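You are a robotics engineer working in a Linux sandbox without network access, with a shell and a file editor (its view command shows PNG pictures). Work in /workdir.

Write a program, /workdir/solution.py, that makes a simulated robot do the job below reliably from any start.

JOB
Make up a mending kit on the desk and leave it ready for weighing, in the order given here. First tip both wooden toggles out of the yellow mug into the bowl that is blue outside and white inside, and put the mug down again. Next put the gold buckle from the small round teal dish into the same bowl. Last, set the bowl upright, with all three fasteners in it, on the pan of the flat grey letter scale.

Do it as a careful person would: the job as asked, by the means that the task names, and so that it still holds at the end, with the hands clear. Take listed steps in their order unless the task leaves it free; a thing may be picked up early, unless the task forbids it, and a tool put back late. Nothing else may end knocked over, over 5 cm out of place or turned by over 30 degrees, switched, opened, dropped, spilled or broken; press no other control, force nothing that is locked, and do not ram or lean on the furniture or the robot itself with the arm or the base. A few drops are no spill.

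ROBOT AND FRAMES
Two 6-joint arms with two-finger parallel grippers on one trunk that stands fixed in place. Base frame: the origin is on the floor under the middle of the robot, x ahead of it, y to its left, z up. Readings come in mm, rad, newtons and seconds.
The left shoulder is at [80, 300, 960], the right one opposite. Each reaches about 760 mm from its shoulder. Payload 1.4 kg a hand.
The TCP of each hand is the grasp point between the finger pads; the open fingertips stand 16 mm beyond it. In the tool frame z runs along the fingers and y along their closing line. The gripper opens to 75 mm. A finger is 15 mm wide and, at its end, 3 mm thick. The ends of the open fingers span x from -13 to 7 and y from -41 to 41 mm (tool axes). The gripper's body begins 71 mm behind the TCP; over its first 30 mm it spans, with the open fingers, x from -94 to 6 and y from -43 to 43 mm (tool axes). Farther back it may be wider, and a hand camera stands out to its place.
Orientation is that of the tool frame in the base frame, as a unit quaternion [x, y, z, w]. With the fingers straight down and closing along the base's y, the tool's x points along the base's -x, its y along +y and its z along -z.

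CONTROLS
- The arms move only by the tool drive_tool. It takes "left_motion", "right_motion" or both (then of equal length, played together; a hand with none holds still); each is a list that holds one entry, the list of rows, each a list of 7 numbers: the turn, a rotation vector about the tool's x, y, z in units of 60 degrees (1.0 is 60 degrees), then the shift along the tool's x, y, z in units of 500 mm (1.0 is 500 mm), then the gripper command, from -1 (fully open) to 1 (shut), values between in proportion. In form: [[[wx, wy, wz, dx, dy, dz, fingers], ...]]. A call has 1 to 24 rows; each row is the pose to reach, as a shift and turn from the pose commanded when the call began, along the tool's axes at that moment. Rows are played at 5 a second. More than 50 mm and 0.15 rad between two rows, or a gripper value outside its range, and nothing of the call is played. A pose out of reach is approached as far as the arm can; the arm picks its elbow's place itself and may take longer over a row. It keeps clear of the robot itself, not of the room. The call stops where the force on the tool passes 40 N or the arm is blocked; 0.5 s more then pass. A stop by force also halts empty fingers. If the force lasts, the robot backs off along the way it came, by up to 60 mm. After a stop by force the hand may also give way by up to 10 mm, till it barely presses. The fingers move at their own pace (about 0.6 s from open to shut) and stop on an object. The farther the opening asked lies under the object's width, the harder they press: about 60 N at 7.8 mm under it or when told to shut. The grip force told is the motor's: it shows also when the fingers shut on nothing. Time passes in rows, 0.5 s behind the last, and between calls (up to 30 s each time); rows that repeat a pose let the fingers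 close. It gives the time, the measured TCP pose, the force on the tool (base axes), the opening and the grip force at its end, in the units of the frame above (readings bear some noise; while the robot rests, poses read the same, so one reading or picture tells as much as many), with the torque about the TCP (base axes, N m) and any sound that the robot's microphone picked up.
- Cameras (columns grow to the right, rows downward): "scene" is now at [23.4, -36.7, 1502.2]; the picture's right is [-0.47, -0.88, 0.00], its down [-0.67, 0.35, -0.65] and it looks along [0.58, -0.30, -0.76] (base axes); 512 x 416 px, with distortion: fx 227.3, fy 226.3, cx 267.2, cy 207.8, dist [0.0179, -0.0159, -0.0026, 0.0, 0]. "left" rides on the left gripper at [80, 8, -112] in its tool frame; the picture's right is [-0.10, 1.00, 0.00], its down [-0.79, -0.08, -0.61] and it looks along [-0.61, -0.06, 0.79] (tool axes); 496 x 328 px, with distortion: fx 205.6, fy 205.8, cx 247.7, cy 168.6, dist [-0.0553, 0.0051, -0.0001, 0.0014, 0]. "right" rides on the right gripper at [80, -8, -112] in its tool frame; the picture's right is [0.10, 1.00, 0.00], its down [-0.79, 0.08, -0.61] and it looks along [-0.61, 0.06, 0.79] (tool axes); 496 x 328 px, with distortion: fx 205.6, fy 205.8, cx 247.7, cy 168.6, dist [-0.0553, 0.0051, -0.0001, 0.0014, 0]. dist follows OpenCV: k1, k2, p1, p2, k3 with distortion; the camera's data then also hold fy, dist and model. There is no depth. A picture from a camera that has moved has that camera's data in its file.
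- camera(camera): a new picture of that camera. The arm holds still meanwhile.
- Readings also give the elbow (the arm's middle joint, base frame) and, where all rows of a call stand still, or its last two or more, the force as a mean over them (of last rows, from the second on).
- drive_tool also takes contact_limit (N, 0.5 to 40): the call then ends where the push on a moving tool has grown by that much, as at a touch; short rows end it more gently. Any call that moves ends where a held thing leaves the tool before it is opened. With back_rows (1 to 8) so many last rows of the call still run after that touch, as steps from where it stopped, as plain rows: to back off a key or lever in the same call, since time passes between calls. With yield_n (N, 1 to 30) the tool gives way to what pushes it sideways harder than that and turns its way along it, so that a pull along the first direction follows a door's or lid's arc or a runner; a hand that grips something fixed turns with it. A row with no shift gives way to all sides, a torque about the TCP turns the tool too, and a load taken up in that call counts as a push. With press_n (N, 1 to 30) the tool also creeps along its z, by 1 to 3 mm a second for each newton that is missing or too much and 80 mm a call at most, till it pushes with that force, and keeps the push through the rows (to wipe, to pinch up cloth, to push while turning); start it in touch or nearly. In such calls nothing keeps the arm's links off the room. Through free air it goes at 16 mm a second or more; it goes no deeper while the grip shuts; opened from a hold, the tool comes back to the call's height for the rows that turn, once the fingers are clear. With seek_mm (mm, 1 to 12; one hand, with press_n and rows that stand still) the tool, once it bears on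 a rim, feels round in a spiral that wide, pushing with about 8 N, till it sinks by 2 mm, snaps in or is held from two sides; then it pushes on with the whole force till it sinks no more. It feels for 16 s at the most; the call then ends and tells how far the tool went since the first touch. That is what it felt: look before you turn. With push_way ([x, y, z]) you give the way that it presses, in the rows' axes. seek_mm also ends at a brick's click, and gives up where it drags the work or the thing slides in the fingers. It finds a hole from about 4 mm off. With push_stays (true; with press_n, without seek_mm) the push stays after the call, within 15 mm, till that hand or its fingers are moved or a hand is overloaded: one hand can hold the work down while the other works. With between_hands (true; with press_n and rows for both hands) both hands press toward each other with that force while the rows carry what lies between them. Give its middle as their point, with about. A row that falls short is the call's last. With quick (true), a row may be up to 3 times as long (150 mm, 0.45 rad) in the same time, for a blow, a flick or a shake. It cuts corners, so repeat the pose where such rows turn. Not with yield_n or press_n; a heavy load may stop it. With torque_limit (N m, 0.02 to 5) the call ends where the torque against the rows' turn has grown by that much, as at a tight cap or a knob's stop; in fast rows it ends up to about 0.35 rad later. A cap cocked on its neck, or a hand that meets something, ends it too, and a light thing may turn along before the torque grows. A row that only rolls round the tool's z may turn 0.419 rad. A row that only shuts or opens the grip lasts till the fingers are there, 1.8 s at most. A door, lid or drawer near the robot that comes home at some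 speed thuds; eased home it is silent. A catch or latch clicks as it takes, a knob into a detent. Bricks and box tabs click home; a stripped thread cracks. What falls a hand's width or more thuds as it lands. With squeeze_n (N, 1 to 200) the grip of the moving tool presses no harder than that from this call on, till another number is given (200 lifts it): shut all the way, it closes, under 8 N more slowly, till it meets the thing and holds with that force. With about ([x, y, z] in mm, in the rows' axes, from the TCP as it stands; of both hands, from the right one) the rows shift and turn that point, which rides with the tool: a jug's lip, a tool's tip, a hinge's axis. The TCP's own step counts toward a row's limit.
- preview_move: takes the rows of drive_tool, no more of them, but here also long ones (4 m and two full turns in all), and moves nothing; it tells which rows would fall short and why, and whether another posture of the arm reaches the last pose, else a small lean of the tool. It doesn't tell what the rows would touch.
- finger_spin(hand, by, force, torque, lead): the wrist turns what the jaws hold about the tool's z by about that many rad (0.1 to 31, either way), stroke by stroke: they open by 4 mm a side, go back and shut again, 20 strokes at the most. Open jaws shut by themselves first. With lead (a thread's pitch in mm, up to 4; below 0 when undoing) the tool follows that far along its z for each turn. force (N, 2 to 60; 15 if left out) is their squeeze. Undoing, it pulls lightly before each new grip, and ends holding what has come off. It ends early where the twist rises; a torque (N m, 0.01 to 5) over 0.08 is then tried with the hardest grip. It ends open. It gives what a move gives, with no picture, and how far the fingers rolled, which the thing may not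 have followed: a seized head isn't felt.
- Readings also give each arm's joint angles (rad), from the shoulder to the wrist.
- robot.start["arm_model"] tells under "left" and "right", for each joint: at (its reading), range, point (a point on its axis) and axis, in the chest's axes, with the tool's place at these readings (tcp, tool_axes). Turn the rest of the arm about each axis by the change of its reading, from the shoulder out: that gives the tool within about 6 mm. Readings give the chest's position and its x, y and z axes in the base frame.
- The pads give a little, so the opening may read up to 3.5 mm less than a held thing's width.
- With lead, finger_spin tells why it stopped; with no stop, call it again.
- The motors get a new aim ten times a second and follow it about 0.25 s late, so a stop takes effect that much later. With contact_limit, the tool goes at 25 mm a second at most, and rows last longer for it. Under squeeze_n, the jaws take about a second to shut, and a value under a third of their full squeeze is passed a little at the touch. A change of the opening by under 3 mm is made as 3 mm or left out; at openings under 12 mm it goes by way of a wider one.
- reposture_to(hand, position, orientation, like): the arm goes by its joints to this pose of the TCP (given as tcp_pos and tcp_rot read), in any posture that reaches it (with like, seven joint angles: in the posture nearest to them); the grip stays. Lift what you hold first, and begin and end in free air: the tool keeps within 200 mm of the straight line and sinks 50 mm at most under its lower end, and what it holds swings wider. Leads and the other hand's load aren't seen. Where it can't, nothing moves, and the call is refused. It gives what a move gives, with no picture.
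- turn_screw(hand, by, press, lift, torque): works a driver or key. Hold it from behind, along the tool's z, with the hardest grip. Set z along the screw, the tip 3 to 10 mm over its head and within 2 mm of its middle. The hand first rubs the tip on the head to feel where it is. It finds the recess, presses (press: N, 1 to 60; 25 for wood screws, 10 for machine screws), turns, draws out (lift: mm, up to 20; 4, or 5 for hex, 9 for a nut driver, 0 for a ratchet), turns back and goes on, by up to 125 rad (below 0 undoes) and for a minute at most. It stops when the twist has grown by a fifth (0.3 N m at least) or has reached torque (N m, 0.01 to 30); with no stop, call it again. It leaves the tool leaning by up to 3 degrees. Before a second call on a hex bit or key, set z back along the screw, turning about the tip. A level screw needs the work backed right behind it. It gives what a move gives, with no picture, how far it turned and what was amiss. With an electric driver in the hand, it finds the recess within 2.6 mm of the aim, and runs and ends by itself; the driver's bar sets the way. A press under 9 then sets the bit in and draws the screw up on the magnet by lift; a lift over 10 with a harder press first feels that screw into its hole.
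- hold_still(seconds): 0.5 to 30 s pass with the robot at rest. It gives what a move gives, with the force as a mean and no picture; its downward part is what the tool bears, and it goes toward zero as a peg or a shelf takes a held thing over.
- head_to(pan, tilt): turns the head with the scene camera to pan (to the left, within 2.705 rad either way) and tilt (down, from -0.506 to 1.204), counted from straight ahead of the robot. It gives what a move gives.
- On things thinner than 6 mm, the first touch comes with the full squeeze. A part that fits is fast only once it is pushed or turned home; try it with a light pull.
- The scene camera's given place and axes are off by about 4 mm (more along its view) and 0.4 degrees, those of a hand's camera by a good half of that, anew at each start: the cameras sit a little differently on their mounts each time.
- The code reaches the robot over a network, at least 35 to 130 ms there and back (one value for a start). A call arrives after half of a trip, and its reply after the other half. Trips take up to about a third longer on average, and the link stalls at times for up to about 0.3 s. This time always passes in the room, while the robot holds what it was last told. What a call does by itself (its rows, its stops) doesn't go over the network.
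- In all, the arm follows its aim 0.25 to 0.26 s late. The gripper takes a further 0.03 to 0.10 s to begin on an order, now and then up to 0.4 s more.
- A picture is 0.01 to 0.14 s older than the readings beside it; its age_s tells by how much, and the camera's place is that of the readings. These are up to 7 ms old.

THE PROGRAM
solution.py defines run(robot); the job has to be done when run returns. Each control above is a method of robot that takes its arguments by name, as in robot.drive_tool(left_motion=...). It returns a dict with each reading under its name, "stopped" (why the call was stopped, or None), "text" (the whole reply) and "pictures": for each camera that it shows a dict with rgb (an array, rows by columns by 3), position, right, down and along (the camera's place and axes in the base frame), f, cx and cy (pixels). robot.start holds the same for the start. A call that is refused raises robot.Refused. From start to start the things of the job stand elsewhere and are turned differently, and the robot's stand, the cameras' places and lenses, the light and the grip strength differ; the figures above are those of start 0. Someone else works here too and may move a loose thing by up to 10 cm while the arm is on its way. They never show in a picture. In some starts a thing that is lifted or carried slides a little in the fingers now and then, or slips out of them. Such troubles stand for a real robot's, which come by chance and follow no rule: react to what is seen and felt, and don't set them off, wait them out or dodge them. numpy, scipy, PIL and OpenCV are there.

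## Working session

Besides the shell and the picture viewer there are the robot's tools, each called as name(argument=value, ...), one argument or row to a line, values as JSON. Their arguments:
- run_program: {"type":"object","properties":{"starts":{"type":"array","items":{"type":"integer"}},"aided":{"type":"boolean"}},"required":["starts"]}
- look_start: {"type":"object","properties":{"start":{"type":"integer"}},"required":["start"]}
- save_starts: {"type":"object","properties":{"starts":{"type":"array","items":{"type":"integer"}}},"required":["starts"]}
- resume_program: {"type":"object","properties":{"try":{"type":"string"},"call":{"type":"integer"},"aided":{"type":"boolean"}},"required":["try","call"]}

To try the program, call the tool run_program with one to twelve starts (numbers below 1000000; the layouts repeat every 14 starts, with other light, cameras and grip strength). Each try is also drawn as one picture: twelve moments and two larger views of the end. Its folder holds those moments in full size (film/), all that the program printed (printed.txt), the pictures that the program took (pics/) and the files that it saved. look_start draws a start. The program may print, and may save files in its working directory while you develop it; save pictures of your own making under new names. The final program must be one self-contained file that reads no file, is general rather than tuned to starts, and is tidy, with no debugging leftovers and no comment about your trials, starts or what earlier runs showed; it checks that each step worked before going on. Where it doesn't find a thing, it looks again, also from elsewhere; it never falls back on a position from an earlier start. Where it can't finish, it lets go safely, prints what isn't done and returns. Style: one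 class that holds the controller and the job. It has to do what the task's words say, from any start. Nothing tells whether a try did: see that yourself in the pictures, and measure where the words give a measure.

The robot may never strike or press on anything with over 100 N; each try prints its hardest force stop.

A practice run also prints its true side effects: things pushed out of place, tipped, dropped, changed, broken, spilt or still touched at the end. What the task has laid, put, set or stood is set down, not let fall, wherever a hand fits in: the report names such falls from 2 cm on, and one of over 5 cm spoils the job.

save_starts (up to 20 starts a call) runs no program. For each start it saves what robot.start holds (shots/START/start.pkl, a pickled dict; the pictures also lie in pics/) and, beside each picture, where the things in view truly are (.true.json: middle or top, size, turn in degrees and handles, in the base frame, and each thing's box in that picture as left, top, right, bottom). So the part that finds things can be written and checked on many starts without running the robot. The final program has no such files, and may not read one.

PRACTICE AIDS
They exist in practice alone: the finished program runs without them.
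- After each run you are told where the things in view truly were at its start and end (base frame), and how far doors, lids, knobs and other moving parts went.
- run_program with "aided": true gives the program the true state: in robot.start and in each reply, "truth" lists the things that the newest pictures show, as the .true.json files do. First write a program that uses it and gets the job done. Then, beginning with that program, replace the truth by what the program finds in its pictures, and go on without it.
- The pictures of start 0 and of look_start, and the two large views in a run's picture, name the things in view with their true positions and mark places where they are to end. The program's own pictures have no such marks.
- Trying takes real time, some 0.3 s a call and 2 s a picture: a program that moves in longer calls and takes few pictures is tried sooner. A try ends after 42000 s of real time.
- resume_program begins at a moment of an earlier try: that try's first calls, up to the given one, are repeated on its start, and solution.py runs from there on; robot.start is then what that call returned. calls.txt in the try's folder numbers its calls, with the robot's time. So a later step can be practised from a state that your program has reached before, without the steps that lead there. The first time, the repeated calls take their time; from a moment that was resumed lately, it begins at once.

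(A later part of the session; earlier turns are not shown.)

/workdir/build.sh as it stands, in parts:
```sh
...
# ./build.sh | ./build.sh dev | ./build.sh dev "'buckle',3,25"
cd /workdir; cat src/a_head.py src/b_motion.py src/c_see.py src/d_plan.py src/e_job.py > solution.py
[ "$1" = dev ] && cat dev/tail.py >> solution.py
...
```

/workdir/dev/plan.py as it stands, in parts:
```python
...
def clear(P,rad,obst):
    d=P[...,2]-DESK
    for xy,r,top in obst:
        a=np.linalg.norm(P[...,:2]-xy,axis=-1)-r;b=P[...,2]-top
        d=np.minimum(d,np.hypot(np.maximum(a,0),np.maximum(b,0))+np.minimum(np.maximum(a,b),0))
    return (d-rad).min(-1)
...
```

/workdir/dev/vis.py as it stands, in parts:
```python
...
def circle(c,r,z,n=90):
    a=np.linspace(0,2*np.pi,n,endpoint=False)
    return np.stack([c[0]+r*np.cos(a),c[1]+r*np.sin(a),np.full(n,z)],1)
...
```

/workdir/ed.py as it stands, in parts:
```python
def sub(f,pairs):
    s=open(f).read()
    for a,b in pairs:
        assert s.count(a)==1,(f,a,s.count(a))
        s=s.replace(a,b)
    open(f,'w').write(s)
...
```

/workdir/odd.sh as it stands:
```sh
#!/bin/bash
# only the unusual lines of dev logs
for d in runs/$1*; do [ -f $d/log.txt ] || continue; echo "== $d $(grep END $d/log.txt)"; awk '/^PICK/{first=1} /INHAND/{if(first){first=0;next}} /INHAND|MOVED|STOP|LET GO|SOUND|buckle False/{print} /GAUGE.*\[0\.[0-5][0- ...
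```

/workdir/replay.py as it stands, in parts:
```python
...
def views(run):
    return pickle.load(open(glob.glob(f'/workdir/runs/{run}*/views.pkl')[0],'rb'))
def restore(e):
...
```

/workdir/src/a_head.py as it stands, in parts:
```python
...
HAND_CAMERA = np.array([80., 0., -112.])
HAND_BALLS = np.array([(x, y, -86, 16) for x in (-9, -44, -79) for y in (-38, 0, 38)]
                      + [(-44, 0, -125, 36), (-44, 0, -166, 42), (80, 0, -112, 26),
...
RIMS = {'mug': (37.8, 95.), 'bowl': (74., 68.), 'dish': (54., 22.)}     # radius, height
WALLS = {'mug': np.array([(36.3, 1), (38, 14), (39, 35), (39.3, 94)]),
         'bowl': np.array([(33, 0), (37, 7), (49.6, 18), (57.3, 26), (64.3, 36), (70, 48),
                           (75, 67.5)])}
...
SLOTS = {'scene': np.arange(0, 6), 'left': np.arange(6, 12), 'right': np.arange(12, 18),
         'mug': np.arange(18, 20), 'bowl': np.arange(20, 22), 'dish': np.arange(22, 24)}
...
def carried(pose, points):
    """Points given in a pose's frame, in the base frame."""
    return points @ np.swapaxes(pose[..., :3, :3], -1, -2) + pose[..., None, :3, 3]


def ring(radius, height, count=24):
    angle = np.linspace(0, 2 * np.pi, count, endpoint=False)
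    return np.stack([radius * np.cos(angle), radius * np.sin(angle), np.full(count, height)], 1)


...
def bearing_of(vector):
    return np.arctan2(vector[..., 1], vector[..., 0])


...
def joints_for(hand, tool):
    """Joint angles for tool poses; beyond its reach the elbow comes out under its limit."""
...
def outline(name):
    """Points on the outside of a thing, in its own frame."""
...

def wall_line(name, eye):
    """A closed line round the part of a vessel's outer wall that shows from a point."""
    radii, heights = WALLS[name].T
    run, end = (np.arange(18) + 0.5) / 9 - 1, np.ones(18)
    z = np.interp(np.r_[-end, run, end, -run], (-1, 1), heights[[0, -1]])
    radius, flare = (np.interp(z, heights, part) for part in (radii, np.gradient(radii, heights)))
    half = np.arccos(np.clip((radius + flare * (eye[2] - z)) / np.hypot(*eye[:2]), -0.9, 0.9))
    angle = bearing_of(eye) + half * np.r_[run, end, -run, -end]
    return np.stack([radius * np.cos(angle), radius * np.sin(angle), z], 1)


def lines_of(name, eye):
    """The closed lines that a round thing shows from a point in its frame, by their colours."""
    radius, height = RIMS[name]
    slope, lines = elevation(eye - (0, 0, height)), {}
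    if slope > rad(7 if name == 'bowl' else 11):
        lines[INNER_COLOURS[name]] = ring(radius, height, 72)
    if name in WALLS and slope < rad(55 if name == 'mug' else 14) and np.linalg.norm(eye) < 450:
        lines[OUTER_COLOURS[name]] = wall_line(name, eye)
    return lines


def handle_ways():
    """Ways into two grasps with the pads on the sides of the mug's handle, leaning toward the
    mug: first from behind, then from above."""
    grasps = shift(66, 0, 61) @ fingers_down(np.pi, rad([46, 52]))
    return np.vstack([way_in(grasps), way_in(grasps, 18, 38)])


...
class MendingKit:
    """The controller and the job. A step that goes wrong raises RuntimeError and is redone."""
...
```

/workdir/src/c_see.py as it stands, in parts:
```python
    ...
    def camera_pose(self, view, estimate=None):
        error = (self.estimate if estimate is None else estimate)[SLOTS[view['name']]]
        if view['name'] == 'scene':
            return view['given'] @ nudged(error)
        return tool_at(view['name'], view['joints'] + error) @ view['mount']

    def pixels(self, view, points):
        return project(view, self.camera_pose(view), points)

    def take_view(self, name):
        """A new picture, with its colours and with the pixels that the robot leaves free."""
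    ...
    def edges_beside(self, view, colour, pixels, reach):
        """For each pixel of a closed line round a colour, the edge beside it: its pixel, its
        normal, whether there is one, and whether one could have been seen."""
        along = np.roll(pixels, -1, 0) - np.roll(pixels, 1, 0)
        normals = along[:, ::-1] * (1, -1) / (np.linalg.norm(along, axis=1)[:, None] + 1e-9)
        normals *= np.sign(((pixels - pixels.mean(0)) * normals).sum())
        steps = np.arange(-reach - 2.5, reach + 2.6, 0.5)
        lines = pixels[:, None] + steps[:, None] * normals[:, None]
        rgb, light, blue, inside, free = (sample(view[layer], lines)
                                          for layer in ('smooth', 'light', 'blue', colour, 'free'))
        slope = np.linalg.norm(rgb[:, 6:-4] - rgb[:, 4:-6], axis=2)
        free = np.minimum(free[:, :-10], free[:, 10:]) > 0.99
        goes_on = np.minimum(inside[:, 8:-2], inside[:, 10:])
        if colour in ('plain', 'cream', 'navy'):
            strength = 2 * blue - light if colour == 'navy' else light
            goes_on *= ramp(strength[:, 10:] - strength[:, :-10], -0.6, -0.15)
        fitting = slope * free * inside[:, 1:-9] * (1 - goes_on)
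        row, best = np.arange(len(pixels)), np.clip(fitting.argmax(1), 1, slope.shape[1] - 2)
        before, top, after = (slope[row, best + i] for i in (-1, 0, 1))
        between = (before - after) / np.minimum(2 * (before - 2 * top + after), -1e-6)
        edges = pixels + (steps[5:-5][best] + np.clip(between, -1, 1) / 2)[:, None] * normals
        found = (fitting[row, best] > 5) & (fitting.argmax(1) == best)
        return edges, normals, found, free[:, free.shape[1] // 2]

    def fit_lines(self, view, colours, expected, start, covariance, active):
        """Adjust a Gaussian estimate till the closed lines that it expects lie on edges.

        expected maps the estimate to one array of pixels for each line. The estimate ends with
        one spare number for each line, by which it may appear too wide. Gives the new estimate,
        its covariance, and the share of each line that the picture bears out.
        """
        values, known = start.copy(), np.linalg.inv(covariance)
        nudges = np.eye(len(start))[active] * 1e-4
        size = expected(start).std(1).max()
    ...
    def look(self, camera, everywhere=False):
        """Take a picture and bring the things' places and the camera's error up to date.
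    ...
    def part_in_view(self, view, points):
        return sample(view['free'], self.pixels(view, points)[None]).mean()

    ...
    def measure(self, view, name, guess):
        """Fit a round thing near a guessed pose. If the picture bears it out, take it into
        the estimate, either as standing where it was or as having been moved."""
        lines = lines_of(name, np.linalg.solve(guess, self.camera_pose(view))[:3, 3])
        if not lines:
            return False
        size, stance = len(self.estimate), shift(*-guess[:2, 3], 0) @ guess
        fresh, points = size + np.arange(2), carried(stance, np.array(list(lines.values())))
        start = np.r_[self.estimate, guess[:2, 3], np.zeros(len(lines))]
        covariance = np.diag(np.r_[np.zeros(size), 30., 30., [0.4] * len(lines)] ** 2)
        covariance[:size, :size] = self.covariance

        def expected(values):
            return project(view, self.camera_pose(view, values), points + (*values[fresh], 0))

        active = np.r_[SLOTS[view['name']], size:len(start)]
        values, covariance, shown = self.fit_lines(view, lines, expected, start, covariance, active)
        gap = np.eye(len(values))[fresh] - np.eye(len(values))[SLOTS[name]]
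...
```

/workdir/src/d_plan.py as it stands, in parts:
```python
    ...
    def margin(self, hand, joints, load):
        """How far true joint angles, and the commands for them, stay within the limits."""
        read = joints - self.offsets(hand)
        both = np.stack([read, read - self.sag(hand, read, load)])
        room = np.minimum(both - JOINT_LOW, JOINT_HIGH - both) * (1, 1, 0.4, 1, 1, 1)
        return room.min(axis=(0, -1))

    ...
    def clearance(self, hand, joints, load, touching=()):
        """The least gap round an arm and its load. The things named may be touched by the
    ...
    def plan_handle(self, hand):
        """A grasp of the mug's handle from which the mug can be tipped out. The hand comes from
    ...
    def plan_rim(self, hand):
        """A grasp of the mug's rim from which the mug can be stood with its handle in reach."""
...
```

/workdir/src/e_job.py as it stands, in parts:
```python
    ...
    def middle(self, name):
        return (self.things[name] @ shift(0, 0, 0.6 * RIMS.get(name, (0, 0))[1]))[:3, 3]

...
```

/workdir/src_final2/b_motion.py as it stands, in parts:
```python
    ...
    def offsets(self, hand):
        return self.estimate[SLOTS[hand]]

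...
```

run_program(
  starts=[410,424,438],
  aided=true,
)

```text
start 410: the program ran to its end; ended at 227 s after 137 calls; force stops 0; side effects: none; picture: runs/046_start410/film.png
truly, at the start (base frame, mm): mug middle [669.0, 262.0, 807.0], turned -89.0 degrees; cereal bowl middle [490.0, 250.0, 794.0], turned 135.0 degrees; belt buckle middle [268.0, 271.0, 766.0], turned -89.0 degrees; letter scale pan top [581.0, 488.0, 778.0], turned -89.0 degrees; trinket dish middle [268.0, 271.0, 771.0], turned -89.0 degrees; stitch selector middle [97.0, 483.0, 965.0], turned to 0.0 degrees (shut 0.0, open 70.0); handwheel middle [164.0, 559.0, 975.0], turned to -0.0 degrees (shut 0.0, open 360.0); letter scale tare button middle [479.0, 431.0, 779.0], slid to -0.0 (shut 0.0, open 2.0); winder spindle middle [92.0, 557.0, 1033.0], turned to 0.0 degrees (shut 0.0, open 360.0); sewing machine middle [-43.0, 554.0, 926.0], turned 1.0 degrees; letter scale middle [564.0, 488.0, 769.0], turned -89.0 degrees; stapler middle [399.0, 684.0, 776.0], turned -79.0 degrees; stapler arm middle [399.0, 683.0, 801.0], turned to -0.0 degrees (shut 0.0, open 9.0)
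truly, at the end (base frame, mm): mug middle [640.0, 266.0, 807.0], turned -130.0 degrees; cereal bowl middle [587.0, 494.0, 812.0], turned -141.0 degrees; wooden toggle middle [600.0, 470.0, 795.0], turned -132.0 degrees; wooden toggle middle [579.0, 480.0, 791.0], turned -86.0 degrees; belt buckle middle [598.0, 505.0, 788.0], turned 41.0 degrees; letter scale pan top [581.0, 488.0, 778.0], turned -89.0 degrees; trinket dish middle [268.0, 272.0, 771.0], turned -89.0 degrees; sewing speed dial middle [97.0, 483.0, 875.0], turned to 0.0 degrees (shut 0.0, open 70.0); handwheel middle [164.0, 559.0, 975.0], turned to -0.0 degrees (shut 0.0, open 360.0); letter scale middle [564.0, 488.0, 769.0], turned -89.0 degrees; winder spindle middle [92.0, 557.0, 1033.0], turned to 0.0 degrees (shut 0.0, open 360.0); stapler middle [399.0, 684.0, 776.0], turned -79.0 degrees; stapler arm middle [399.0, 683.0, 801.0], turned to -0.0 degrees (shut 0.0, open 9.0); sewing machine middle [-43.0, 554.0, 926.0], turned 1.0 degrees
truly, parts that move: stitch selector turns from 0 (shut) to 70 (open) degrees: 0 at the start, 0 to 0 on the way, 0 at the end; handwheel turns from 0 (shut) to 360 (open) degrees: -0 at the start, -0 to -0 on the way, -0 at the end; letter scale tare button slides from 0 (shut) to 2 (open) mm: -0 at the start, -0 to -0 on the way, -0 at the end; winder spindle turns from 0 (shut) to 360 (open) degrees: 0 at the start, 0 to 0 on the way, 0 at the end; stapler arm turns from 0 (shut) to 9 (open) degrees: -0 at the start, -0 to -0 on the way, -0 at the end; charger contact 1 slides from 0 (shut) to 4 (open) mm: -0 at the start, -0 to -0 on the way, -0 at the end; charger contact 2 slides from 0 (shut) to 4 (open) mm: -0 at the start, -0 to -0 on the way, -0 at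 the end; charger contact 3 slides from 0 (shut) to 4 (open) mm: -0 at the start, -0 to -0 on the way, -0 at the end
The mending kit stands on the scale.

start 424: the program ran to its end; ended at 217 s after 136 calls; force stops 0; side effects: none; picture: runs/046_start424/film.png
truly, at the start (base frame, mm): mug middle [669.0, 262.0, 807.0], turned -89.0 degrees; cereal bowl middle [490.0, 250.0, 794.0], turned 135.0 degrees; belt buckle middle [268.0, 271.0, 766.0], turned -89.0 degrees; letter scale pan top [581.0, 488.0, 778.0], turned -89.0 degrees; trinket dish middle [268.0, 271.0, 771.0], turned -89.0 degrees; stitch selector middle [97.0, 483.0, 965.0], turned to 0.0 degrees (shut 0.0, open 70.0); handwheel middle [164.0, 559.0, 975.0], turned to -0.0 degrees (shut 0.0, open 360.0); letter scale tare button middle [479.0, 431.0, 779.0], slid to -0.0 (shut 0.0, open 2.0); winder spindle middle [92.0, 557.0, 1033.0], turned to 0.0 degrees (shut 0.0, open 360.0); sewing machine middle [-43.0, 554.0, 926.0], turned 1.0 degrees; letter scale middle [564.0, 488.0, 769.0], turned -89.0 degrees; stapler middle [399.0, 684.0, 776.0], turned -79.0 degrees; stapler arm middle [399.0, 683.0, 801.0], turned to -0.0 degrees (shut 0.0, open 9.0)
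truly, at the end (base frame, mm): mug middle [640.0, 249.0, 807.0], turned -129.0 degrees; cereal bowl middle [588.0, 487.0, 812.0], turned -157.0 degrees; wooden toggle middle [572.0, 487.0, 791.0], turned 70.0 degrees; wooden toggle middle [607.0, 489.0, 791.0], turned -82.0 degrees; belt buckle middle [588.0, 503.0, 794.0], turned 87.0 degrees; letter scale pan top [581.0, 488.0, 778.0], turned -89.0 degrees; trinket dish middle [268.0, 273.0, 771.0], turned -89.0 degrees; sewing speed dial middle [97.0, 483.0, 875.0], turned to 0.0 degrees (shut 0.0, open 70.0); handwheel middle [164.0, 559.0, 975.0], turned to -0.0 degrees (shut 0.0, open 360.0); letter scale middle [564.0, 488.0, 769.0], turned -89.0 degrees; winder spindle middle [92.0, 557.0, 1033.0], turned to 0.0 degrees (shut 0.0, open 360.0); stapler middle [399.0, 684.0, 776.0], turned -79.0 degrees; stapler arm middle [399.0, 683.0, 801.0], turned to -0.0 degrees (shut 0.0, open 9.0); sewing machine middle [-43.0, 554.0, 926.0], turned 1.0 degrees
truly, parts that move: stitch selector turns from 0 (shut) to 70 (open) degrees: 0 at the start, 0 to 0 on the way, 0 at the end; handwheel turns from 0 (shut) to 360 (open) degrees: -0 at the start, -0 to -0 on the way, -0 at the end; letter scale tare button slides from 0 (shut) to 2 (open) mm: -0 at the start, -0 to -0 on the way, -0 at the end; winder spindle turns from 0 (shut) to 360 (open) degrees: 0 at the start, 0 to 0 on the way, 0 at the end; stapler arm turns from 0 (shut) to 9 (open) degrees: -0 at the start, -0 to -0 on the way, -0 at the end; charger contact 1 slides from 0 (shut) to 4 (open) mm: -0 at the start, -0 to -0 on the way, -0 at the end; charger contact 2 slides from 0 (shut) to 4 (open) mm: -0 at the start, -0 to -0 on the way, -0 at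 the end; charger contact 3 slides from 0 (shut) to 4 (open) mm: -0 at the start, -0 to -0 on the way, -0 at the end
The mending kit stands on the scale.

start 438: the program ran to its end; ended at 323 s after 192 calls; force stops 0; side effects: none; picture: runs/046_start438/film.png
truly, at the start (base frame, mm): mug middle [669.0, 262.0, 807.0], turned -89.0 degrees; cereal bowl middle [490.0, 250.0, 794.0], turned 135.0 degrees; belt buckle middle [268.0, 271.0, 766.0], turned -89.0 degrees; letter scale pan top [581.0, 488.0, 778.0], turned -89.0 degrees; trinket dish middle [268.0, 271.0, 771.0], turned -89.0 degrees; stitch selector middle [97.0, 483.0, 965.0], turned to 0.0 degrees (shut 0.0, open 70.0); handwheel middle [164.0, 559.0, 975.0], turned to -0.0 degrees (shut 0.0, open 360.0); letter scale tare button middle [479.0, 431.0, 779.0], slid to -0.0 (shut 0.0, open 2.0); winder spindle middle [92.0, 557.0, 1033.0], turned to 0.0 degrees (shut 0.0, open 360.0); sewing machine middle [-43.0, 554.0, 926.0], turned 1.0 degrees; letter scale middle [564.0, 488.0, 769.0], turned -89.0 degrees; stapler middle [399.0, 684.0, 776.0], turned -79.0 degrees; stapler arm middle [399.0, 683.0, 801.0], turned to -0.0 degrees (shut 0.0, open 9.0)
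truly, at the end (base frame, mm): mug middle [640.0, 260.0, 807.0], turned -123.0 degrees; cereal bowl middle [592.0, 487.0, 812.0], turned -158.0 degrees; wooden toggle middle [593.0, 504.0, 791.0], turned -119.0 degrees; wooden toggle middle [603.0, 500.0, 791.0], turned -119.0 degrees; belt buckle middle [611.0, 489.0, 796.0], turned 0.0 degrees; letter scale pan top [581.0, 488.0, 778.0], turned -89.0 degrees; trinket dish middle [269.0, 275.0, 771.0], turned -89.0 degrees; handwheel middle [164.0, 559.0, 975.0], turned to -0.0 degrees (shut 0.0, open 360.0); letter scale middle [564.0, 488.0, 769.0], turned -89.0 degrees; winder spindle middle [92.0, 557.0, 1033.0], turned to 0.0 degrees (shut 0.0, open 360.0); stapler middle [399.0, 684.0, 776.0], turned -79.0 degrees; stapler arm middle [399.0, 683.0, 801.0], turned to -0.0 degrees (shut 0.0, open 9.0); sewing machine middle [-43.0, 554.0, 926.0], turned 1.0 degrees
truly, parts that move: stitch selector turns from 0 (shut) to 70 (open) degrees: 0 at the start, 0 to 0 on the way, 0 at the end; handwheel turns from 0 (shut) to 360 (open) degrees: -0 at the start, -0 to -0 on the way, -0 at the end; letter scale tare button slides from 0 (shut) to 2 (open) mm: -0 at the start, -0 to -0 on the way, -0 at the end; winder spindle turns from 0 (shut) to 360 (open) degrees: 0 at the start, 0 to 0 on the way, 0 at the end; stapler arm turns from 0 (shut) to 9 (open) degrees: -0 at the start, -0 to -0 on the way, -0 at the end; charger contact 1 slides from 0 (shut) to 4 (open) mm: -0 at the start, -0 to -0 on the way, -0 at the end; charger contact 2 slides from 0 (shut) to 4 (open) mm: -0 at the start, -0 to -0 on the way, -0 at the end; charger contact 3 slides from 0 (shut) to 4 (open) mm: -0 at the start, -0 to -0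 on the way, -0 at the end
Trouble: the left hand cannot get at the mug
Trouble: the left hand cannot get at the mug
Trouble: the left hand cannot get at the mug
The mending kit stands on the scale.
```

```bash
cd /workdir && ./odd.sh 046; grep -E "look|GAUGE|PICK|STOP|LET" runs/046_start438/log.txt | sed -n 1,44p | cut -c1-120; cat > t_state.py <<'EOF'
from replay import *
for e in views(sys.argv[1]):
    if e[2]=='state':
        k=restore(e);m=k.things['mug'];h=e[1]
        print(e[0],'held',k.held[h] and k.held[h][0],m[:2,3].round(),np.degrees(bearing_of(m[:,0])).round(),k.things['bowl'][:2,3].round(),np.degrees(k.offsets(h)),'handle %.1f rim %.1f'%(k.plan_handle(h)[0],k.plan_rim(h)[0]))
        j=joints_for(h,m@handle_ways());print('   margin',np.degrees(k.margin(h,j,None)).round(1).tolist(),'gap',k.clearance(h,j,None,['mug']).round().tolist())
EOF
python3 t_state.py 046_start438
```

```text
== runs/046_start410 END t 227.1 calls 137
  INHAND #46 mug tilt-off -1 loc [-13.  12.  39.] w 13.5
  INHAND #49 mug tilt-off 4 loc [-19. -24.  44.] w 13.5
  INHAND #55 mug tilt-off -1 loc [-19. -18.  42.] w 13.5
  INHAND #57 mug tilt-off 5 loc [-18. -23.  43.] w 13.5
  MOVED #107 bowl [-8.  1.  4.] tcp-to-it 65
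  MOVED #107 buckle [-8. -2.  5.] tcp-to-it 85
LET GO 131
  contents (472,0) (538,382)
== runs/046_start424 END t 217.0 calls 136
  INHAND #48 mug tilt-off 0 loc [-18.   7.  47.] w 13.7
LET GO 130
  contents (542,0) (532,516)
== runs/046_start438 END t 322.8 calls 192
  STOP close_in 37 the left hand cannot get at the mug
LET GO 37
  STOP close_in 58 the left hand cannot get at the mug
LET GO 58
  STOP close_in 78 the left hand cannot get at the mug
LET GO 78
LET GO 186
  contents (0,0) (0,0) (0,0) (0,0) (0,0) (0,0) (0,0) (0,0) (0,0) (454,0) (349,543)
#1 look scene: bowl[-0. -1.] dish[-1. -2.] mug[-3.  2.]+5deg scale[-1. -2.] (scale 0.91) (mugness 0.82)
PICK mug t 0.0
PICK mug t 0.0
#6 look left: mug[20.  3.]+5deg (mugness 0.91)
#10 look scene: bowl[17. -2.] dish[13. -2.] (scale 0.50)
#11 look left: mug[16.  1.]+5deg (mugness 0.92)
#16 look left: mug[16.  1.]+5deg (mugness 0.91)
#23 GAUGE [ 3. -3. -1.] [ 2. -1.  2.] tcp at [-30. -17.  80.] [0.77] tilt 1 true 0
#32 look left: mug[23. -5.]+6deg (mugness 0.92)
#34 look left: mug[21. -4.]+4deg (mugness 0.93)
#36 look scene: bowl[15. -5.] dish[12. -4.] scale[18. -2.] (scale 0.84)
#37 look left: bowl[17. -3.] mug[  2. -21.]+4deg (mugness 0.93)
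  STOP close_in 37 the left hand cannot get at the mug
LET GO 37
#45 look scene: bowl[17. -3.] dish[14. -3.] mug[17.  1.]+6deg scale[18. -2.] (scale 0.99) (mugness 0.81)
#49 look left: bowl[16. -1.] mug[18.  1.]+4deg (mugness 0.88)
#51 look left: bowl[15. -1.] mug[16.  1.]+4deg (mugness 0.82)
#53 look left: bowl[16. -1.] mug[17.  1.]+4deg (mugness 0.95)
PICK mug t 88.8
#55 look left: mug[19.  1.]+2deg (mugness 0.93)
#57 look scene: bowl[15. -3.] dish[13. -1.] scale[21.  1.] (scale 0.85)
#58 look left: bowl[16. -1.] mug[  7. -16.]+2deg (mugness 0.94)
  STOP close_in 58 the left hand cannot get at the mug
LET GO 58
#65 look scene: bowl[17. -1.] dish[14. -0.] mug[17.  2.]+4deg scale[18.  0.] (scale 1.00) (mugness 0.82)
#69 look left: bowl[16.  0.] mug[19.  2.]+4deg (mugness 0.87)
#71 look left: bowl[17.  1.] mug[17.  2.]+4deg (mugness 0.83)
#73 look left: bowl[17.  0.] mug[18.  2.]+4deg (mugness 0.95)
PICK mug t 125.3
#75 look left: mug[20.  2.]+2deg (mugness 0.93)
#77 look scene: bowl[17. -1.] dish[14.  1.] scale[21.  1.] (scale 0.85)
#78 look left: bowl[17.  0.] mug[  8. -16.]+2deg (mugness 0.94)
  STOP close_in 78 the left hand cannot get at the mug
LET GO 78
#85 look scene: bowl[18.  0.] dish[15.  1.] mug[19.  3.]+4deg scale[20.  3.] (scale 1.01) (mugness 0.82)
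#89 look left: bowl[18.  1.] mug[20.  3.]+2deg (mugness 0.87)
#91 look left: bowl[18.  2.] mug[18.  2.]+2deg (mugness 0.83)
#93 look left: bowl[18.  1.] mug[19.  3.]+4deg (mugness 0.96)
PICK mug t 161.9
#95 look left: mug[21.  3.]+2deg (mugness 0.93)
#98 look scene: bowl[18. -0.] dish[15.  2.] scale[23.  4.] (scale 0.84)
#99 look left: bowl[18.  2.] mug[19.  1.]+2deg (mugness 0.95)
#103 look left: bowl[18.  1.] mug[18.  1.]+2deg (mugness 0.95)
#107 GAUGE [ 3. -0. -3.] [ 0. -2. -0.] tcp at [70.  0. 60.] [0.86] tilt 2 true 1
37 held None [651. 254.] -130.0 [507. 247.] [ 0.33  0.26 -0.06 -2.42  4.1   2.24] handle 108.5 rim 6.2
   margin [[12.8, 13.6], [15.3, 15.9], [11.7, 13.6], [14.4, 15.9]] gap [[32.0, -1.0], [29.0, -2.0], [33.0, -1.0], [33.0, -2.0]]
58 held None [656. 258.] -132.0 [506. 249.] [ 0.55  0.66 -1.14 -1.82  4.08  1.95] handle 108.5 rim 5.9
   margin [[14.8, 15.1], [17.5, 17.5], [13.5, 15.1], [16.3, 17.5]] gap [[32.0, 1.0], [29.0, -0.0], [34.0, 1.0], [33.0, -0.0]]
78 held None [658. 259.] -132.0 [507. 250.] [ 0.7   1.12 -2.   -1.5   4.21  2.2 ] handle 108.5 rim 6.0
   margin [[14.9, 15.1], [17.5, 17.6], [13.5, 15.1], [16.3, 17.6]] gap [[32.0, 1.0], [29.0, 0.0], [34.0, 1.0], [34.0, 0.0]]
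```

```bash
cd /workdir && cat > t_wall.py <<'EOF'
from replay import *
ims=[]
for arg in sys.argv[1:]:
  run,n=arg.split(':')
  for e in views(run):
    if str(e[0])==n and e[2] not in('gauge','state'):
        k=restore(e);m0=k.things['mug'].copy();v=k.look(e[1],e[2]);print(arg,v['seen'],(k.things['mug']-m0)[:2,3],v.get('mugness'))
        k2=restore(e);v2=k2.take_view(e[1]);k2.measure(v2,'mug',m0);print('  alone',v2.get('fit'),(k2.things['mug']-m0)[:2,3])
        c=k.pixels(v,k.middle('mug')).round().astype(int);h=70;z=500/(2*h)
        cut=lambda im:cv2.resize(im[c[1]-h:c[1]+h,c[0]-h:c[0]+h],(500,500),interpolation=cv2.INTER_NEAREST)
        a=cut(v['rgb'][:,:,::-1]).copy();b=cv2.cvtColor((cut(v['yellow']*(.5+.5*v['free']))*255).astype(np.uint8),cv2.COLOR_GRAY2BGR)
        for im in a,b:
          for col,l in lines_of('mug',np.linalg.solve(k.things['mug'],k.camera_pose(v))[:3,3]).items():
            px=k.pixels(v,carried(k.things['mug'],l));ed,_,f,_=k.edges_beside(v,col,px,3)
            for p,q,ok in zip(px,ed,f):cv2.circle(im,tuple(((p-c+h+.5)*z).astype(int).tolist()),2,(0,255,0) if ok and np.linalg.norm(p-q)<1.5 else (0,0,255),-1)
        ims+=[a,b]
cv2.imwrite('v/a.png',np.hstack(ims))
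EOF
python3 t_wall.py 046_start438:37
```

```text
046_start438:37 {'bowl', 'mug'} [-19.4  -16.35] 0.9271973
  alone [0.84] [-4.92 -4.12]
```

View /workdir/v/a.png

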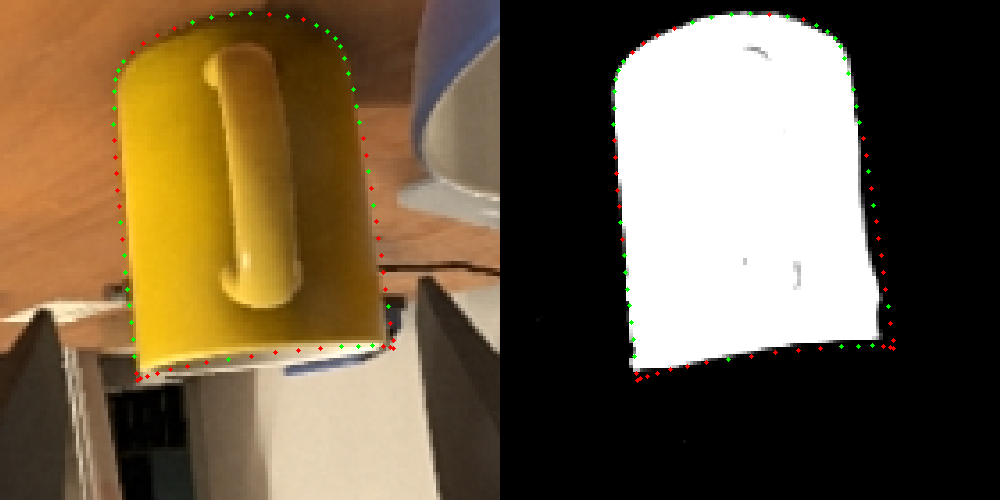

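```bash
cd /workdir && cat > t_jump.py <<'EOF'
# how far hand views with a wall line move an estimate of a thing that truly stood still
from replay import *
from multiprocessing import Pool
MendingKit.find_scale=lambda *a:False
_m=MendingKit.measure
def meas(s,v,name,g):
    v.pop('fit',0);L=tuple(lines_of(name,np.linalg.solve(g,s.camera_pose(v))[:3,3]));r=_m(s,v,name,g);v.setdefault('L'+name,(L,float(np.max(v.get('fit',0)))));return r
MendingKit.measure=meas
def one(run):
    out=[];last={}
    for e in views(run):
        if e[2] in('gauge','state'):continue
        T={x['name']:x for x in e[5] or []};k=restore(e);old=dict(k.things)
        sure={n:k.covariance[SLOTS[n][0],SLOTS[n][0]]!=36 for n in RIMS}
        v=k.look(e[1],e[2]) if e[1]!='scene' else {}
        for n,N in(('mug','mug'),('bowl','cereal bowl')):
            if N not in T:continue
            c=np.array(T[N]['centre']);still=n in last and np.abs(last[n]-c).max()<2;last[n]=c
            if still and sure[n] and n in old and 'L'+n in v and set(v['L'+n][0])&{'yellow','navy'} and k.part_in_view(v,carried(old[n],outline(n)))>.7:
                d=(k.things[n]-old[n])[:2,3];u=old[n][:2,3]-v['given'][:2,3];r=np.linalg.norm(u);u/=r
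                if r<330:out.append((run,e[0],v['L'+n][0],n in v['seen'],d@u,d[0]*u[1]-d[1]*u[0],v['L'+n][1]))
    return out
if __name__=='__main__':
    R=[d.split('/')[1] for p in sys.argv[1:] for d in sorted(glob.glob(f'runs/{p}*/views.pkl'))]
    res=sum(Pool(2).map(one,R),[])
    for L in sorted({r[2] for r in res}):
        a=np.array([r[3:] for r in res if r[2]==L],float);s=a[:,0]>0
        print(L,len(a),'seen',s.sum(),'along',np.percentile(a[s,1],[0,2,10,50,90,98,100]).round(1),'across',np.percentile(abs(a[s,2]),[50,90,100]).round(1),'fit',np.percentile(a[:,3],[5,25,50]))
EOF
python3 t_jump.py 029 033 035 038 041 042 045 046; cp -r src src_ctx12a; python3 - <<'EOF'
from ed import sub
sub('src/a_head.py',[('''def wall_line(name, eye):
    """A closed line round the part of a vessel's outer wall that shows from a point."""
    radii, heights = WALLS[name].T
    run, end = (np.arange(18) + 0.5) / 9 - 1, np.ones(18)
    z = np.interp(np.r_[-end, run, end, -run], (-1, 1), heights[[0, -1]])
''','''def wall_line(name, eye, foot=True):
    """A line round the part of a vessel's outer wall that shows from a point: up one side, along
    the rim, down the other side and, if asked for, along the foot."""
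    radii, heights = WALLS[name].T
    run = (np.arange(72) + 0.5) / 72 * (3 + foot)
    z = np.interp(run, range(5), heights[[0, -1, -1, 0, 0]])
'''),
("half * np.r_[run, end, -run, -end]","half * np.interp(run, range(5), (1, 1, -1, -1, 1))"),
('''def lines_of(name, eye):
    """The closed lines that''','''def lines_of(name, eye, foot=True):
    """The lines that'''),
("= wall_line(name, eye)","= wall_line(name, eye, foot)")])
sub('src/c_see.py',[("np.roll(pixels, -1, 0) - np.roll(pixels, 1, 0)","np.gradient(pixels, axis=0)"),
("pixel of a closed line round","pixel of a line round"),("till the closed lines that","till the lines that"),
('''or as having been moved."""
        lines = lines_of(name, np.linalg.solve(guess, self.camera_pose(view))[:3, 3])''','''or as having been moved. The edge of
        its foot is not used, since that merges with its shadow."""
        lines = lines_of(name, np.linalg.solve(guess, self.camera_pose(view))[:3, 3], foot=False)''')])
EOF
python3 t_jump.py 029 033 035 038 041 042 045 046
```

```text
('cream', 'yellow') 193 seen 171 along [-44.4 -12.9  -3.8   0.1   6.6  24.8  37.3] across [ 0.7  3.8 49.4] fit [0.   0.74 0.81]
('navy',) 16 seen 16 along [-0.5 -0.5 -0.5 -0.2  0.3  0.8  0.9] across [0.2 0.3 0.5] fit [0.67 0.73 0.77]
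('plain', 'navy') 68 seen 67 along [-4.7 -3.7 -1.7 -0.1  1.9  5.4  6.6] across [0.5 1.2 2.3] fit [0.75 0.79 0.82]
('yellow',) 127 seen 127 along [-25.3 -20.4  -1.7  -0.5   0.1   0.5   2.7] across [0.6 1.5 5.4] fit [0.61 0.77 0.85]
('cream', 'yellow') 193 seen 171 along [-43.3 -12.2  -3.8   0.7   4.6  25.2  37.8] across [ 0.9  3.7 49.5] fit [0.   0.78 0.83]
('navy',) 16 seen 15 along [-0.3 -0.2 -0.2  0.   0.7  0.9  0.9] across [0.1 0.4 0.6] fit [0.6  0.64 0.69]
('plain', 'navy') 68 seen 67 along [-3.9 -3.1 -0.6  0.2  3.   6.2  7.1] across [0.5 1.4 2.5] fit [0.76 0.8  0.82]
('yellow',) 126 seen 126 along [-25.6 -19.7  -1.7  -0.5   0.1   0.5   3.7] across [0.6 1.7 5.5] fit [0.66 0.79 0.85]
```

```bash
cd /workdir && cat > t_wall2.py <<'EOF'
from replay import *
_f=MendingKit.fit_lines
def f(s,v,colours,expected,start,cov,active):
    r=_f(s,v,colours,expected,start,cov,active);sl=SLOTS[v['name']]
    print('  ',list(colours),'shown',r[2],'guess',start[24:26].round(),'moved',(r[0]-start)[24:],'doff',np.degrees((r[0]-start)[sl]),'prior sd',np.degrees(np.sqrt(np.diag(cov)[sl])),'sd',np.sqrt(np.diag(r[1])[24:26]));return r
MendingKit.fit_lines=f
for arg in sys.argv[1:]:
  run,n=arg.split(':')
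  for e in views(run):
    if str(e[0])==n and e[2] not in('gauge','state'):
        print(arg,[(t['centre'],t['yaw']) for t in e[5] if t['name']=='mug']);k=restore(e);m0=k.things['mug'].copy();v=k.look(e[1],e[2]);print('   eye',k.camera_pose(v)[:3,3])
EOF
python3 t_wall2.py 046_start438:37 046_start438:58 046_start438:99 | cut -c1-220;python3 t_wall.py 046_start438:37
```

```text
046_start438:37 [([636.0, 261.0, 807.0], -134.0)]
   ['plain'] shown [0.64] guess [505. 245.] moved [-7.58 -3.24 -0.02] doff [0.3  0.68 0.67 0.89 1.38 3.21] prior sd [0.79 0.82 1.36 1.33 1.43 2.43] sd [5.1  6.59]
   ['teal'] shown [0.] guess [280. 267.] moved [0. 0. 0.] doff [0. 0. 0. 0. 0. 0.] prior sd [0.57 0.7  1.26 1.09 0.6  1.04] sd [30. 30.]
   ['yellow'] shown [0.89] guess [670. 270.] moved [-18.82 -17.32  -1.05] doff [-0.61 -0.77 -0.03  0.89  0.83 -1.13] prior sd [0.57 0.7  1.26 1.09 0.6  1.04] sd [3.34 6.24]
   eye [494.64  89.5  874.1 ]
046_start438:58 [([636.0, 261.0, 807.0], -134.0)]
   ['plain'] shown [0.61] guess [505. 247.] moved [-9.82 -1.75  0.03] doff [0.13 0.48 0.43 0.81 0.87 1.75] prior sd [0.75 0.86 1.42 1.32 1.25 2.03] sd [5.34 6.37]
   ['teal'] shown [0.] guess [281. 270.] moved [0. 0. 0.] doff [0. 0. 0. 0. 0. 0.] prior sd [0.54 0.74 1.3  1.08 0.56 0.99] sd [30. 30.]
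   ['yellow'] shown [0.85] guess [668. 275.] moved [-11.52 -17.02  -0.5 ] doff [-0.37 -0.51  0.12  0.69  0.2  -1.16] prior sd [0.54 0.74 1.3  1.08 0.56 0.99] sd [3.2  5.87]
   eye [491.85  97.95 873.12]
046_start438:99 [([636.0, 261.0, 807.0], -134.0)]
   ['plain'] shown [0.62] guess [508. 250.] moved [-6.02 -0.09  0.08] doff [0.1  0.25 0.25 0.54 0.94 1.03] prior sd [0.72 0.84 1.4  1.32 1.25 2.03] sd [5.16 5.97]
   ['teal'] shown [0.] guess [283. 273.] moved [0. 0. 0.] doff [0. 0. 0. 0. 0. 0.] prior sd [0.47 0.73 1.27 1.07 0.53 1.  ] sd [30. 30.]
   ['yellow'] shown [0.82] guess [669. 277.] moved [ -5.36 -11.01  -0.1 ] doff [-0.05 -0.08  0.01  0.1  -0.01 -0.22] prior sd [0.47 0.73 1.27 1.07 0.53 1.  ] sd [3.2  5.41]
   eye [499.9  106.29 870.33]
046_start438:37 {'mug', 'bowl'} [-18.82 -17.32] 0.9312746
  alone [0.94] [-3.91 -3.15]
```

View /workdir/v/a.png

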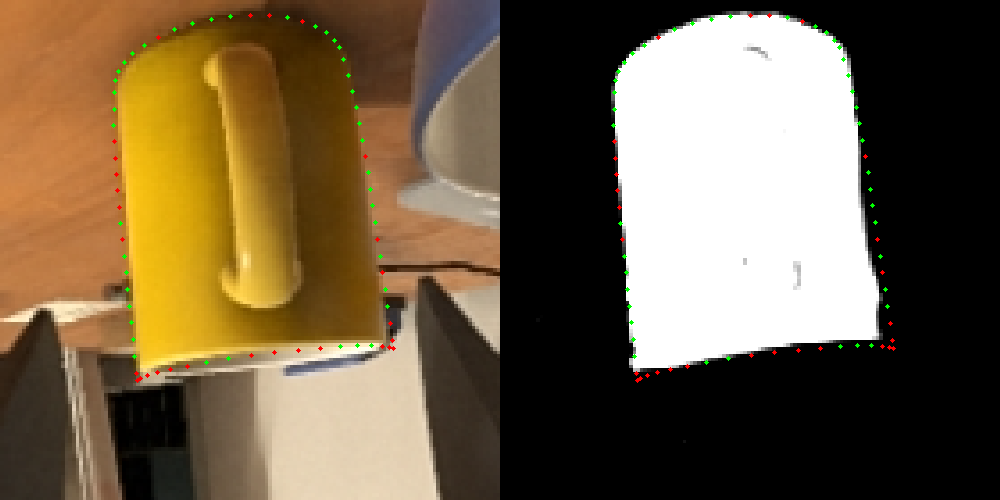

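```bash
cd /workdir && cp src_ctx12a/*.py src/ && python3 - <<'EOF'
from ed import sub
sub('src/c_see.py',[('''or as having been moved."""''','''or as having been moved. Its height
        is left a little free, since a camera does not sit quite as it is given."""'''),
("np.r_[self.estimate, guess[:2, 3], np.zeros(len(lines))]","np.r_[self.estimate, guess[:2, 3], np.zeros(1 + len(lines))]"),
("30., 30., [0.4]","30., 30., 1.5, [0.4]"),
("points + (*values[fresh], 0))","points + values[size:size + 3])")])
EOF
python3 t_wall2.py 046_start438:37 046_start438:58 | cut -c1-200 | grep -v teal; python3 t_jump.py 029 033 035 038 041 042 045 046;  python3 t_mug.py new3.pkl 023 029 032 033 035 037 038 041 042
```

```text
046_start438:37 [([636.0, 261.0, 807.0], -134.0)]
   ['plain'] shown [0.64] guess [505. 245.] moved [-7.59 -3.41  0.5  -0.02] doff [0.3  0.66 0.65 0.9  1.34 3.24] prior sd [0.79 0.82 1.36 1.33 1.43 2.43] sd [5.09 6.59]
   ['yellow'] shown [0.78] guess [670. 270.] moved [-14.04  -6.74  -2.2   -0.34] doff [-0.13 -0.41 -0.05  0.36  0.15 -0.43] prior sd [0.57 0.71 1.26 1.09 0.6  1.06] sd [3.52 6.71]
   eye [497.25  95.05 871.38]
046_start438:58 [([636.0, 261.0, 807.0], -134.0)]
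   ['plain'] shown [0.61] guess [505. 247.] moved [-10.02  -1.86   0.33   0.03] doff [0.13 0.47 0.42 0.84 0.83 1.77] prior sd [0.75 0.86 1.42 1.32 1.25 2.03] sd [5.32 6.37]
   ['yellow'] shown [0.78] guess [668. 275.] moved [ -8.28 -12.22  -1.13  -0.15] doff [-0.1  -0.29  0.04  0.33  0.04 -0.51] prior sd [0.54 0.74 1.3  1.08 0.56 1.  ] sd [3.49 6.32]
   eye [498.08 106.48 869.59]
('cream', 'yellow') 193 seen 171 along [-44.7 -12.2  -3.5   0.1   5.   24.8  37.5] across [ 0.6  3.7 49.2] fit [0.   0.74 0.81]
('navy',) 16 seen 16 along [-0.5 -0.5 -0.4 -0.1  0.4  0.6  0.6] across [0.2 0.3 0.4] fit [0.67 0.73 0.78]
('plain', 'navy') 68 seen 67 along [-3.9 -3.3 -1.5 -0.   1.2  5.4  6.7] across [0.5 1.1 1.8] fit [0.74 0.8  0.82]
('yellow',) 126 seen 126 along [-19.7  -3.7  -1.8  -0.5   0.1   0.5   2.6] across [0.6 1.6 5.1] fit [0.62 0.76 0.82]
scene 476 fit [0.57 0.84 0.94 0.97 1.  ] mugness [0.77 0.8  0.81 0.84 0.87]
   err [ 6.41 18.69 22.79 24.17] yaw [ 4.   6.5 21.  42. ] tilted 0
hand 537 fit [0.48 0.59 0.65 0.74 0.82] mugness [0.63 0.82 0.87 0.92 0.94]
   err [ 7.29 19.86 23.73 24.99] yaw [ 3.  5.  8. 11.] tilted 0
```

```bash
cd /workdir && cat >> t_jump.py <<'EOF'
    for r in res:
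        if r[3] and np.hypot(*r[4:6])>11:print(r[0],r[1],r[2],np.round(r[4:],1))
EOF
python3 t_jump.py 029 033 035 038 041 042 045 046 | tail -n +5; cat > t_near.py <<'EOF'
from replay import *
from multiprocessing import Pool
MendingKit.find_scale=lambda *a:False
_m=MendingKit.measure
OUT=[]
def meas(s,v,name,g):
    e0=s.estimate.copy();sl=SLOTS[v['name']];C=s.covariance[np.ix_(sl,sl)].copy();r=_m(s,v,name,g)
    if r:
        pts=carried(s.things[name],ring(*RIMS[name],72));d=(s.estimate-e0)[sl]
        OUT.append((name,np.linalg.norm(pts-s.camera_pose(v)[:3,3],axis=1).min(),s.part_in_view(v,pts),d@np.linalg.solve(C,d)))
    return r
MendingKit.measure=meas
def one(run):
    OUT.clear()
    for e in views(run):
        if e[2] in('gauge','state') or e[1]=='scene':continue
        restore(e).look(e[1],e[2])
    return list(OUT)
R=[d.split('/')[1] for p in sys.argv[1:] for d in sorted(glob.glob(f'runs/{p}*/views.pkl'))]
res=sum(Pool(2).map(one,R),[])
for n in RIMS:
    for lo,hi in((0,100),(100,130),(130,200),(200,900)):
        for p0,p1 in((0,.6),(.6,1.1)):
            a=[r[3] for r in res if r[0]==n and lo<=r[1]<hi and p0<=r[2]<p1]
            if a:print(n,lo,hi,p0,len(a),np.percentile(a,[50,90,100]))
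EOF
python3 t_near.py 035 038 041 042 045 046
```

```text
029_start163 4 ('cream', 'yellow') [12.1  2.8  0.8]
029_start166 29 ('cream', 'yellow') [13.   3.7  0.9]
029_start170 4 ('cream', 'yellow') [-12.2  -4.8   0.8]
033_start184 4 ('cream', 'yellow') [-18.1  -8.4   0.9]
033_start186 6 ('cream', 'yellow') [18.6 -2.4  0.8]
035_start198 4 ('cream', 'yellow') [-12.1  -4.7   0.7]
035_start199 38 ('cream', 'yellow') [37.5 33.8  0. ]
035_start228 6 ('cream', 'yellow') [22.7  3.7  0.8]
035_start228 45 ('cream', 'yellow') [-44.7 -49.2   0.1]
041_start1012 6 ('cream', 'yellow') [25.8  3.6  0.8]
041_start1026 6 ('cream', 'yellow') [19.3  6.3  0.8]
041_start1040 6 ('cream', 'yellow') [15.6  3.7  0.8]
042_start303 4 ('cream', 'yellow') [12.2  6.4  0.9]
042_start310 4 ('cream', 'yellow') [-13.1  -6.3   0.8]
042_start311 39 ('cream', 'yellow') [33.4 35.1  0.2]
042_start312 6 ('cream', 'yellow') [23.4  2.4  0.8]
045_start2006 6 ('cream', 'yellow') [27.7  5.9  0.9]
046_start410 6 ('cream', 'yellow') [11.9  2.6  0.7]
046_start410 38 ('yellow',) [-19.7   2.1   0.6]
046_start424 6 ('cream', 'yellow') [11.1  6.   0.8]
046_start438 6 ('cream', 'yellow') [21.8  3.8  0.8]
046_start438 37 ('yellow',) [-14.7  -5.1   0.8]
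mug 0 100 0 1 [0.22 0.22 0.22]
mug 100 130 0.6 13 [0.63 1.22 1.3 ]
mug 130 200 0 39 [0.19 0.59 0.95]
mug 130 200 0.6 97 [1.23 3.49 8.06]
mug 200 900 0 85 [0.44 1.12 9.32]
mug 200 900 0.6 103 [ 0.53  1.7  11.11]
bowl 0 100 0 15 [1.93 5.68 6.41]
bowl 100 130 0.6 12 [0.36 1.61 8.99]
bowl 130 200 0 34 [0.87 1.88 2.18]
bowl 130 200 0.6 193 [ 0.79  2.26 18.6 ]
bowl 200 900 0 43 [0.57 2.75 3.9 ]
bowl 200 900 0.6 37 [0.47 1.25 6.64]
dish 130 200 0 4 [0.53 0.88 0.98]
dish 130 200 0.6 68 [1.38 3.35 7.63]
dish 200 900 0 28 [0.53 1.07 1.53]
dish 200 900 0.6 54 [0.67 1.41 2.53]
```

```bash
cd /workdir && python3 - <<'EOF'
from ed import sub
sub('src/c_see.py',[("""        lines = lines_of(name, np.linalg.solve(guess, self.camera_pose(view))[:3, 3])
        if not lines:
            return False
        size,""","""        eye = np.linalg.solve(guess, self.camera_pose(view))[:3, 3]
        lines = lines_of(name, eye)
        if not lines or np.linalg.norm(ring(*RIMS[name]) - eye, axis=1).min() < NEAREST_SIGHT:
            return False
        size,""")])
sub('src/a_head.py',[("HAND_BALLS = np","NEAREST_SIGHT = 90.                                             # for a sound measure of a rim\nHAND_BALLS = np")])
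EOF
python3 t_jump.py 041 045 046 | grep "('yellow'"; python3 t_near.py 045 046 041 035| grep bowl | head -3; ./build.sh; awk 'length>100' solution.py; python3 -m pyflakes solution.py 2>&1 | head; rm -rf src_final2; cp -r src src_final2; cp solution.py solution_final2.py
```

```text
('yellow',) 27 seen 27 along [-14.7  -9.1  -1.9  -0.8   0.2   1.9   2.6] across [0.4 1.  5.1] fit [0.61 0.69 0.75]
046_start438 37 ('yellow',) [-14.7  -5.1   0.8]
bowl 0 100 0 3 [1.93 5.51 6.41]
bowl 100 130 0.6 7 [0.31 4.15 8.99]
bowl 130 200 0 13 [1.09 1.89 2.18]
1636 solution.py
python3.13: No module named pyflakes
```

```bash
cd /workdir && python3 - <<'EOF'
from ed import sub
sub('src/c_see.py',[("""        lines = lines_of(name, eye)
        if not lines or np.linalg.norm(ring(*RIMS[name]) - eye, axis=1).min() < NEAREST_SIGHT:
            return False
""","""        lines, rim = lines_of(name, eye), ring(*RIMS[name])
        close_up = np.linalg.norm(rim - eye, axis=1).min() < CLOSE_UP
        if not lines or close_up and self.part_in_view(view, carried(guess, rim)) < 0.6:
            return False
""")])
sub('src/a_head.py',[("NEAREST_SIGHT = 90.                                             # for a sound measure of a rim\n","CLOSE_UP = 120.                                     # nearer than this, a part of a rim misleads\n")])
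EOF
python3 t_jump.py 041 045 046 | grep "('yellow'"; python3 t_near.py 045 046 041 035| grep bowl | head -3; python3 t_all.py 038 042 046 | cut -c1-120; ./build.sh; awk 'length>100' solution.py; rm -rf src_final2; cp -r src src_final2; cp solution.py solution_final2.py
```

```text
('yellow',) 27 seen 27 along [-2.1 -2.1 -1.9 -0.7  0.2  1.9  2.6] across [0.4 0.8 1.1] fit [0.61 0.69 0.75]
bowl 0 100 0 2 [3.65 4.63 4.87]
bowl 100 130 0.6 7 [0.31 4.15 8.99]
bowl 130 200 0 13 [1.09 1.89 2.18]
21 runs 1314 sightings
038_start215 1 1s:mug[-12.   5.]
042_start305 1 1s:mug[7. 3.]
042_start312 4 28l:mug[20. 19.] 30l:mug[19. 18.] 35l:mug[18. 17.] 40l:mug[17. 17.]
042_start313 1 1s:mug[ 5. -2.]
046_start410 1 32l:mug[17.  2.]
046_start424 1 30l:mug[20.  4.]
046_start438 4 32l:mug[23. -2.] 98s:scale[26.  4.] 110s:scale[26.  6.] 126l:mug[26.  1.]
1637 solution.py
```

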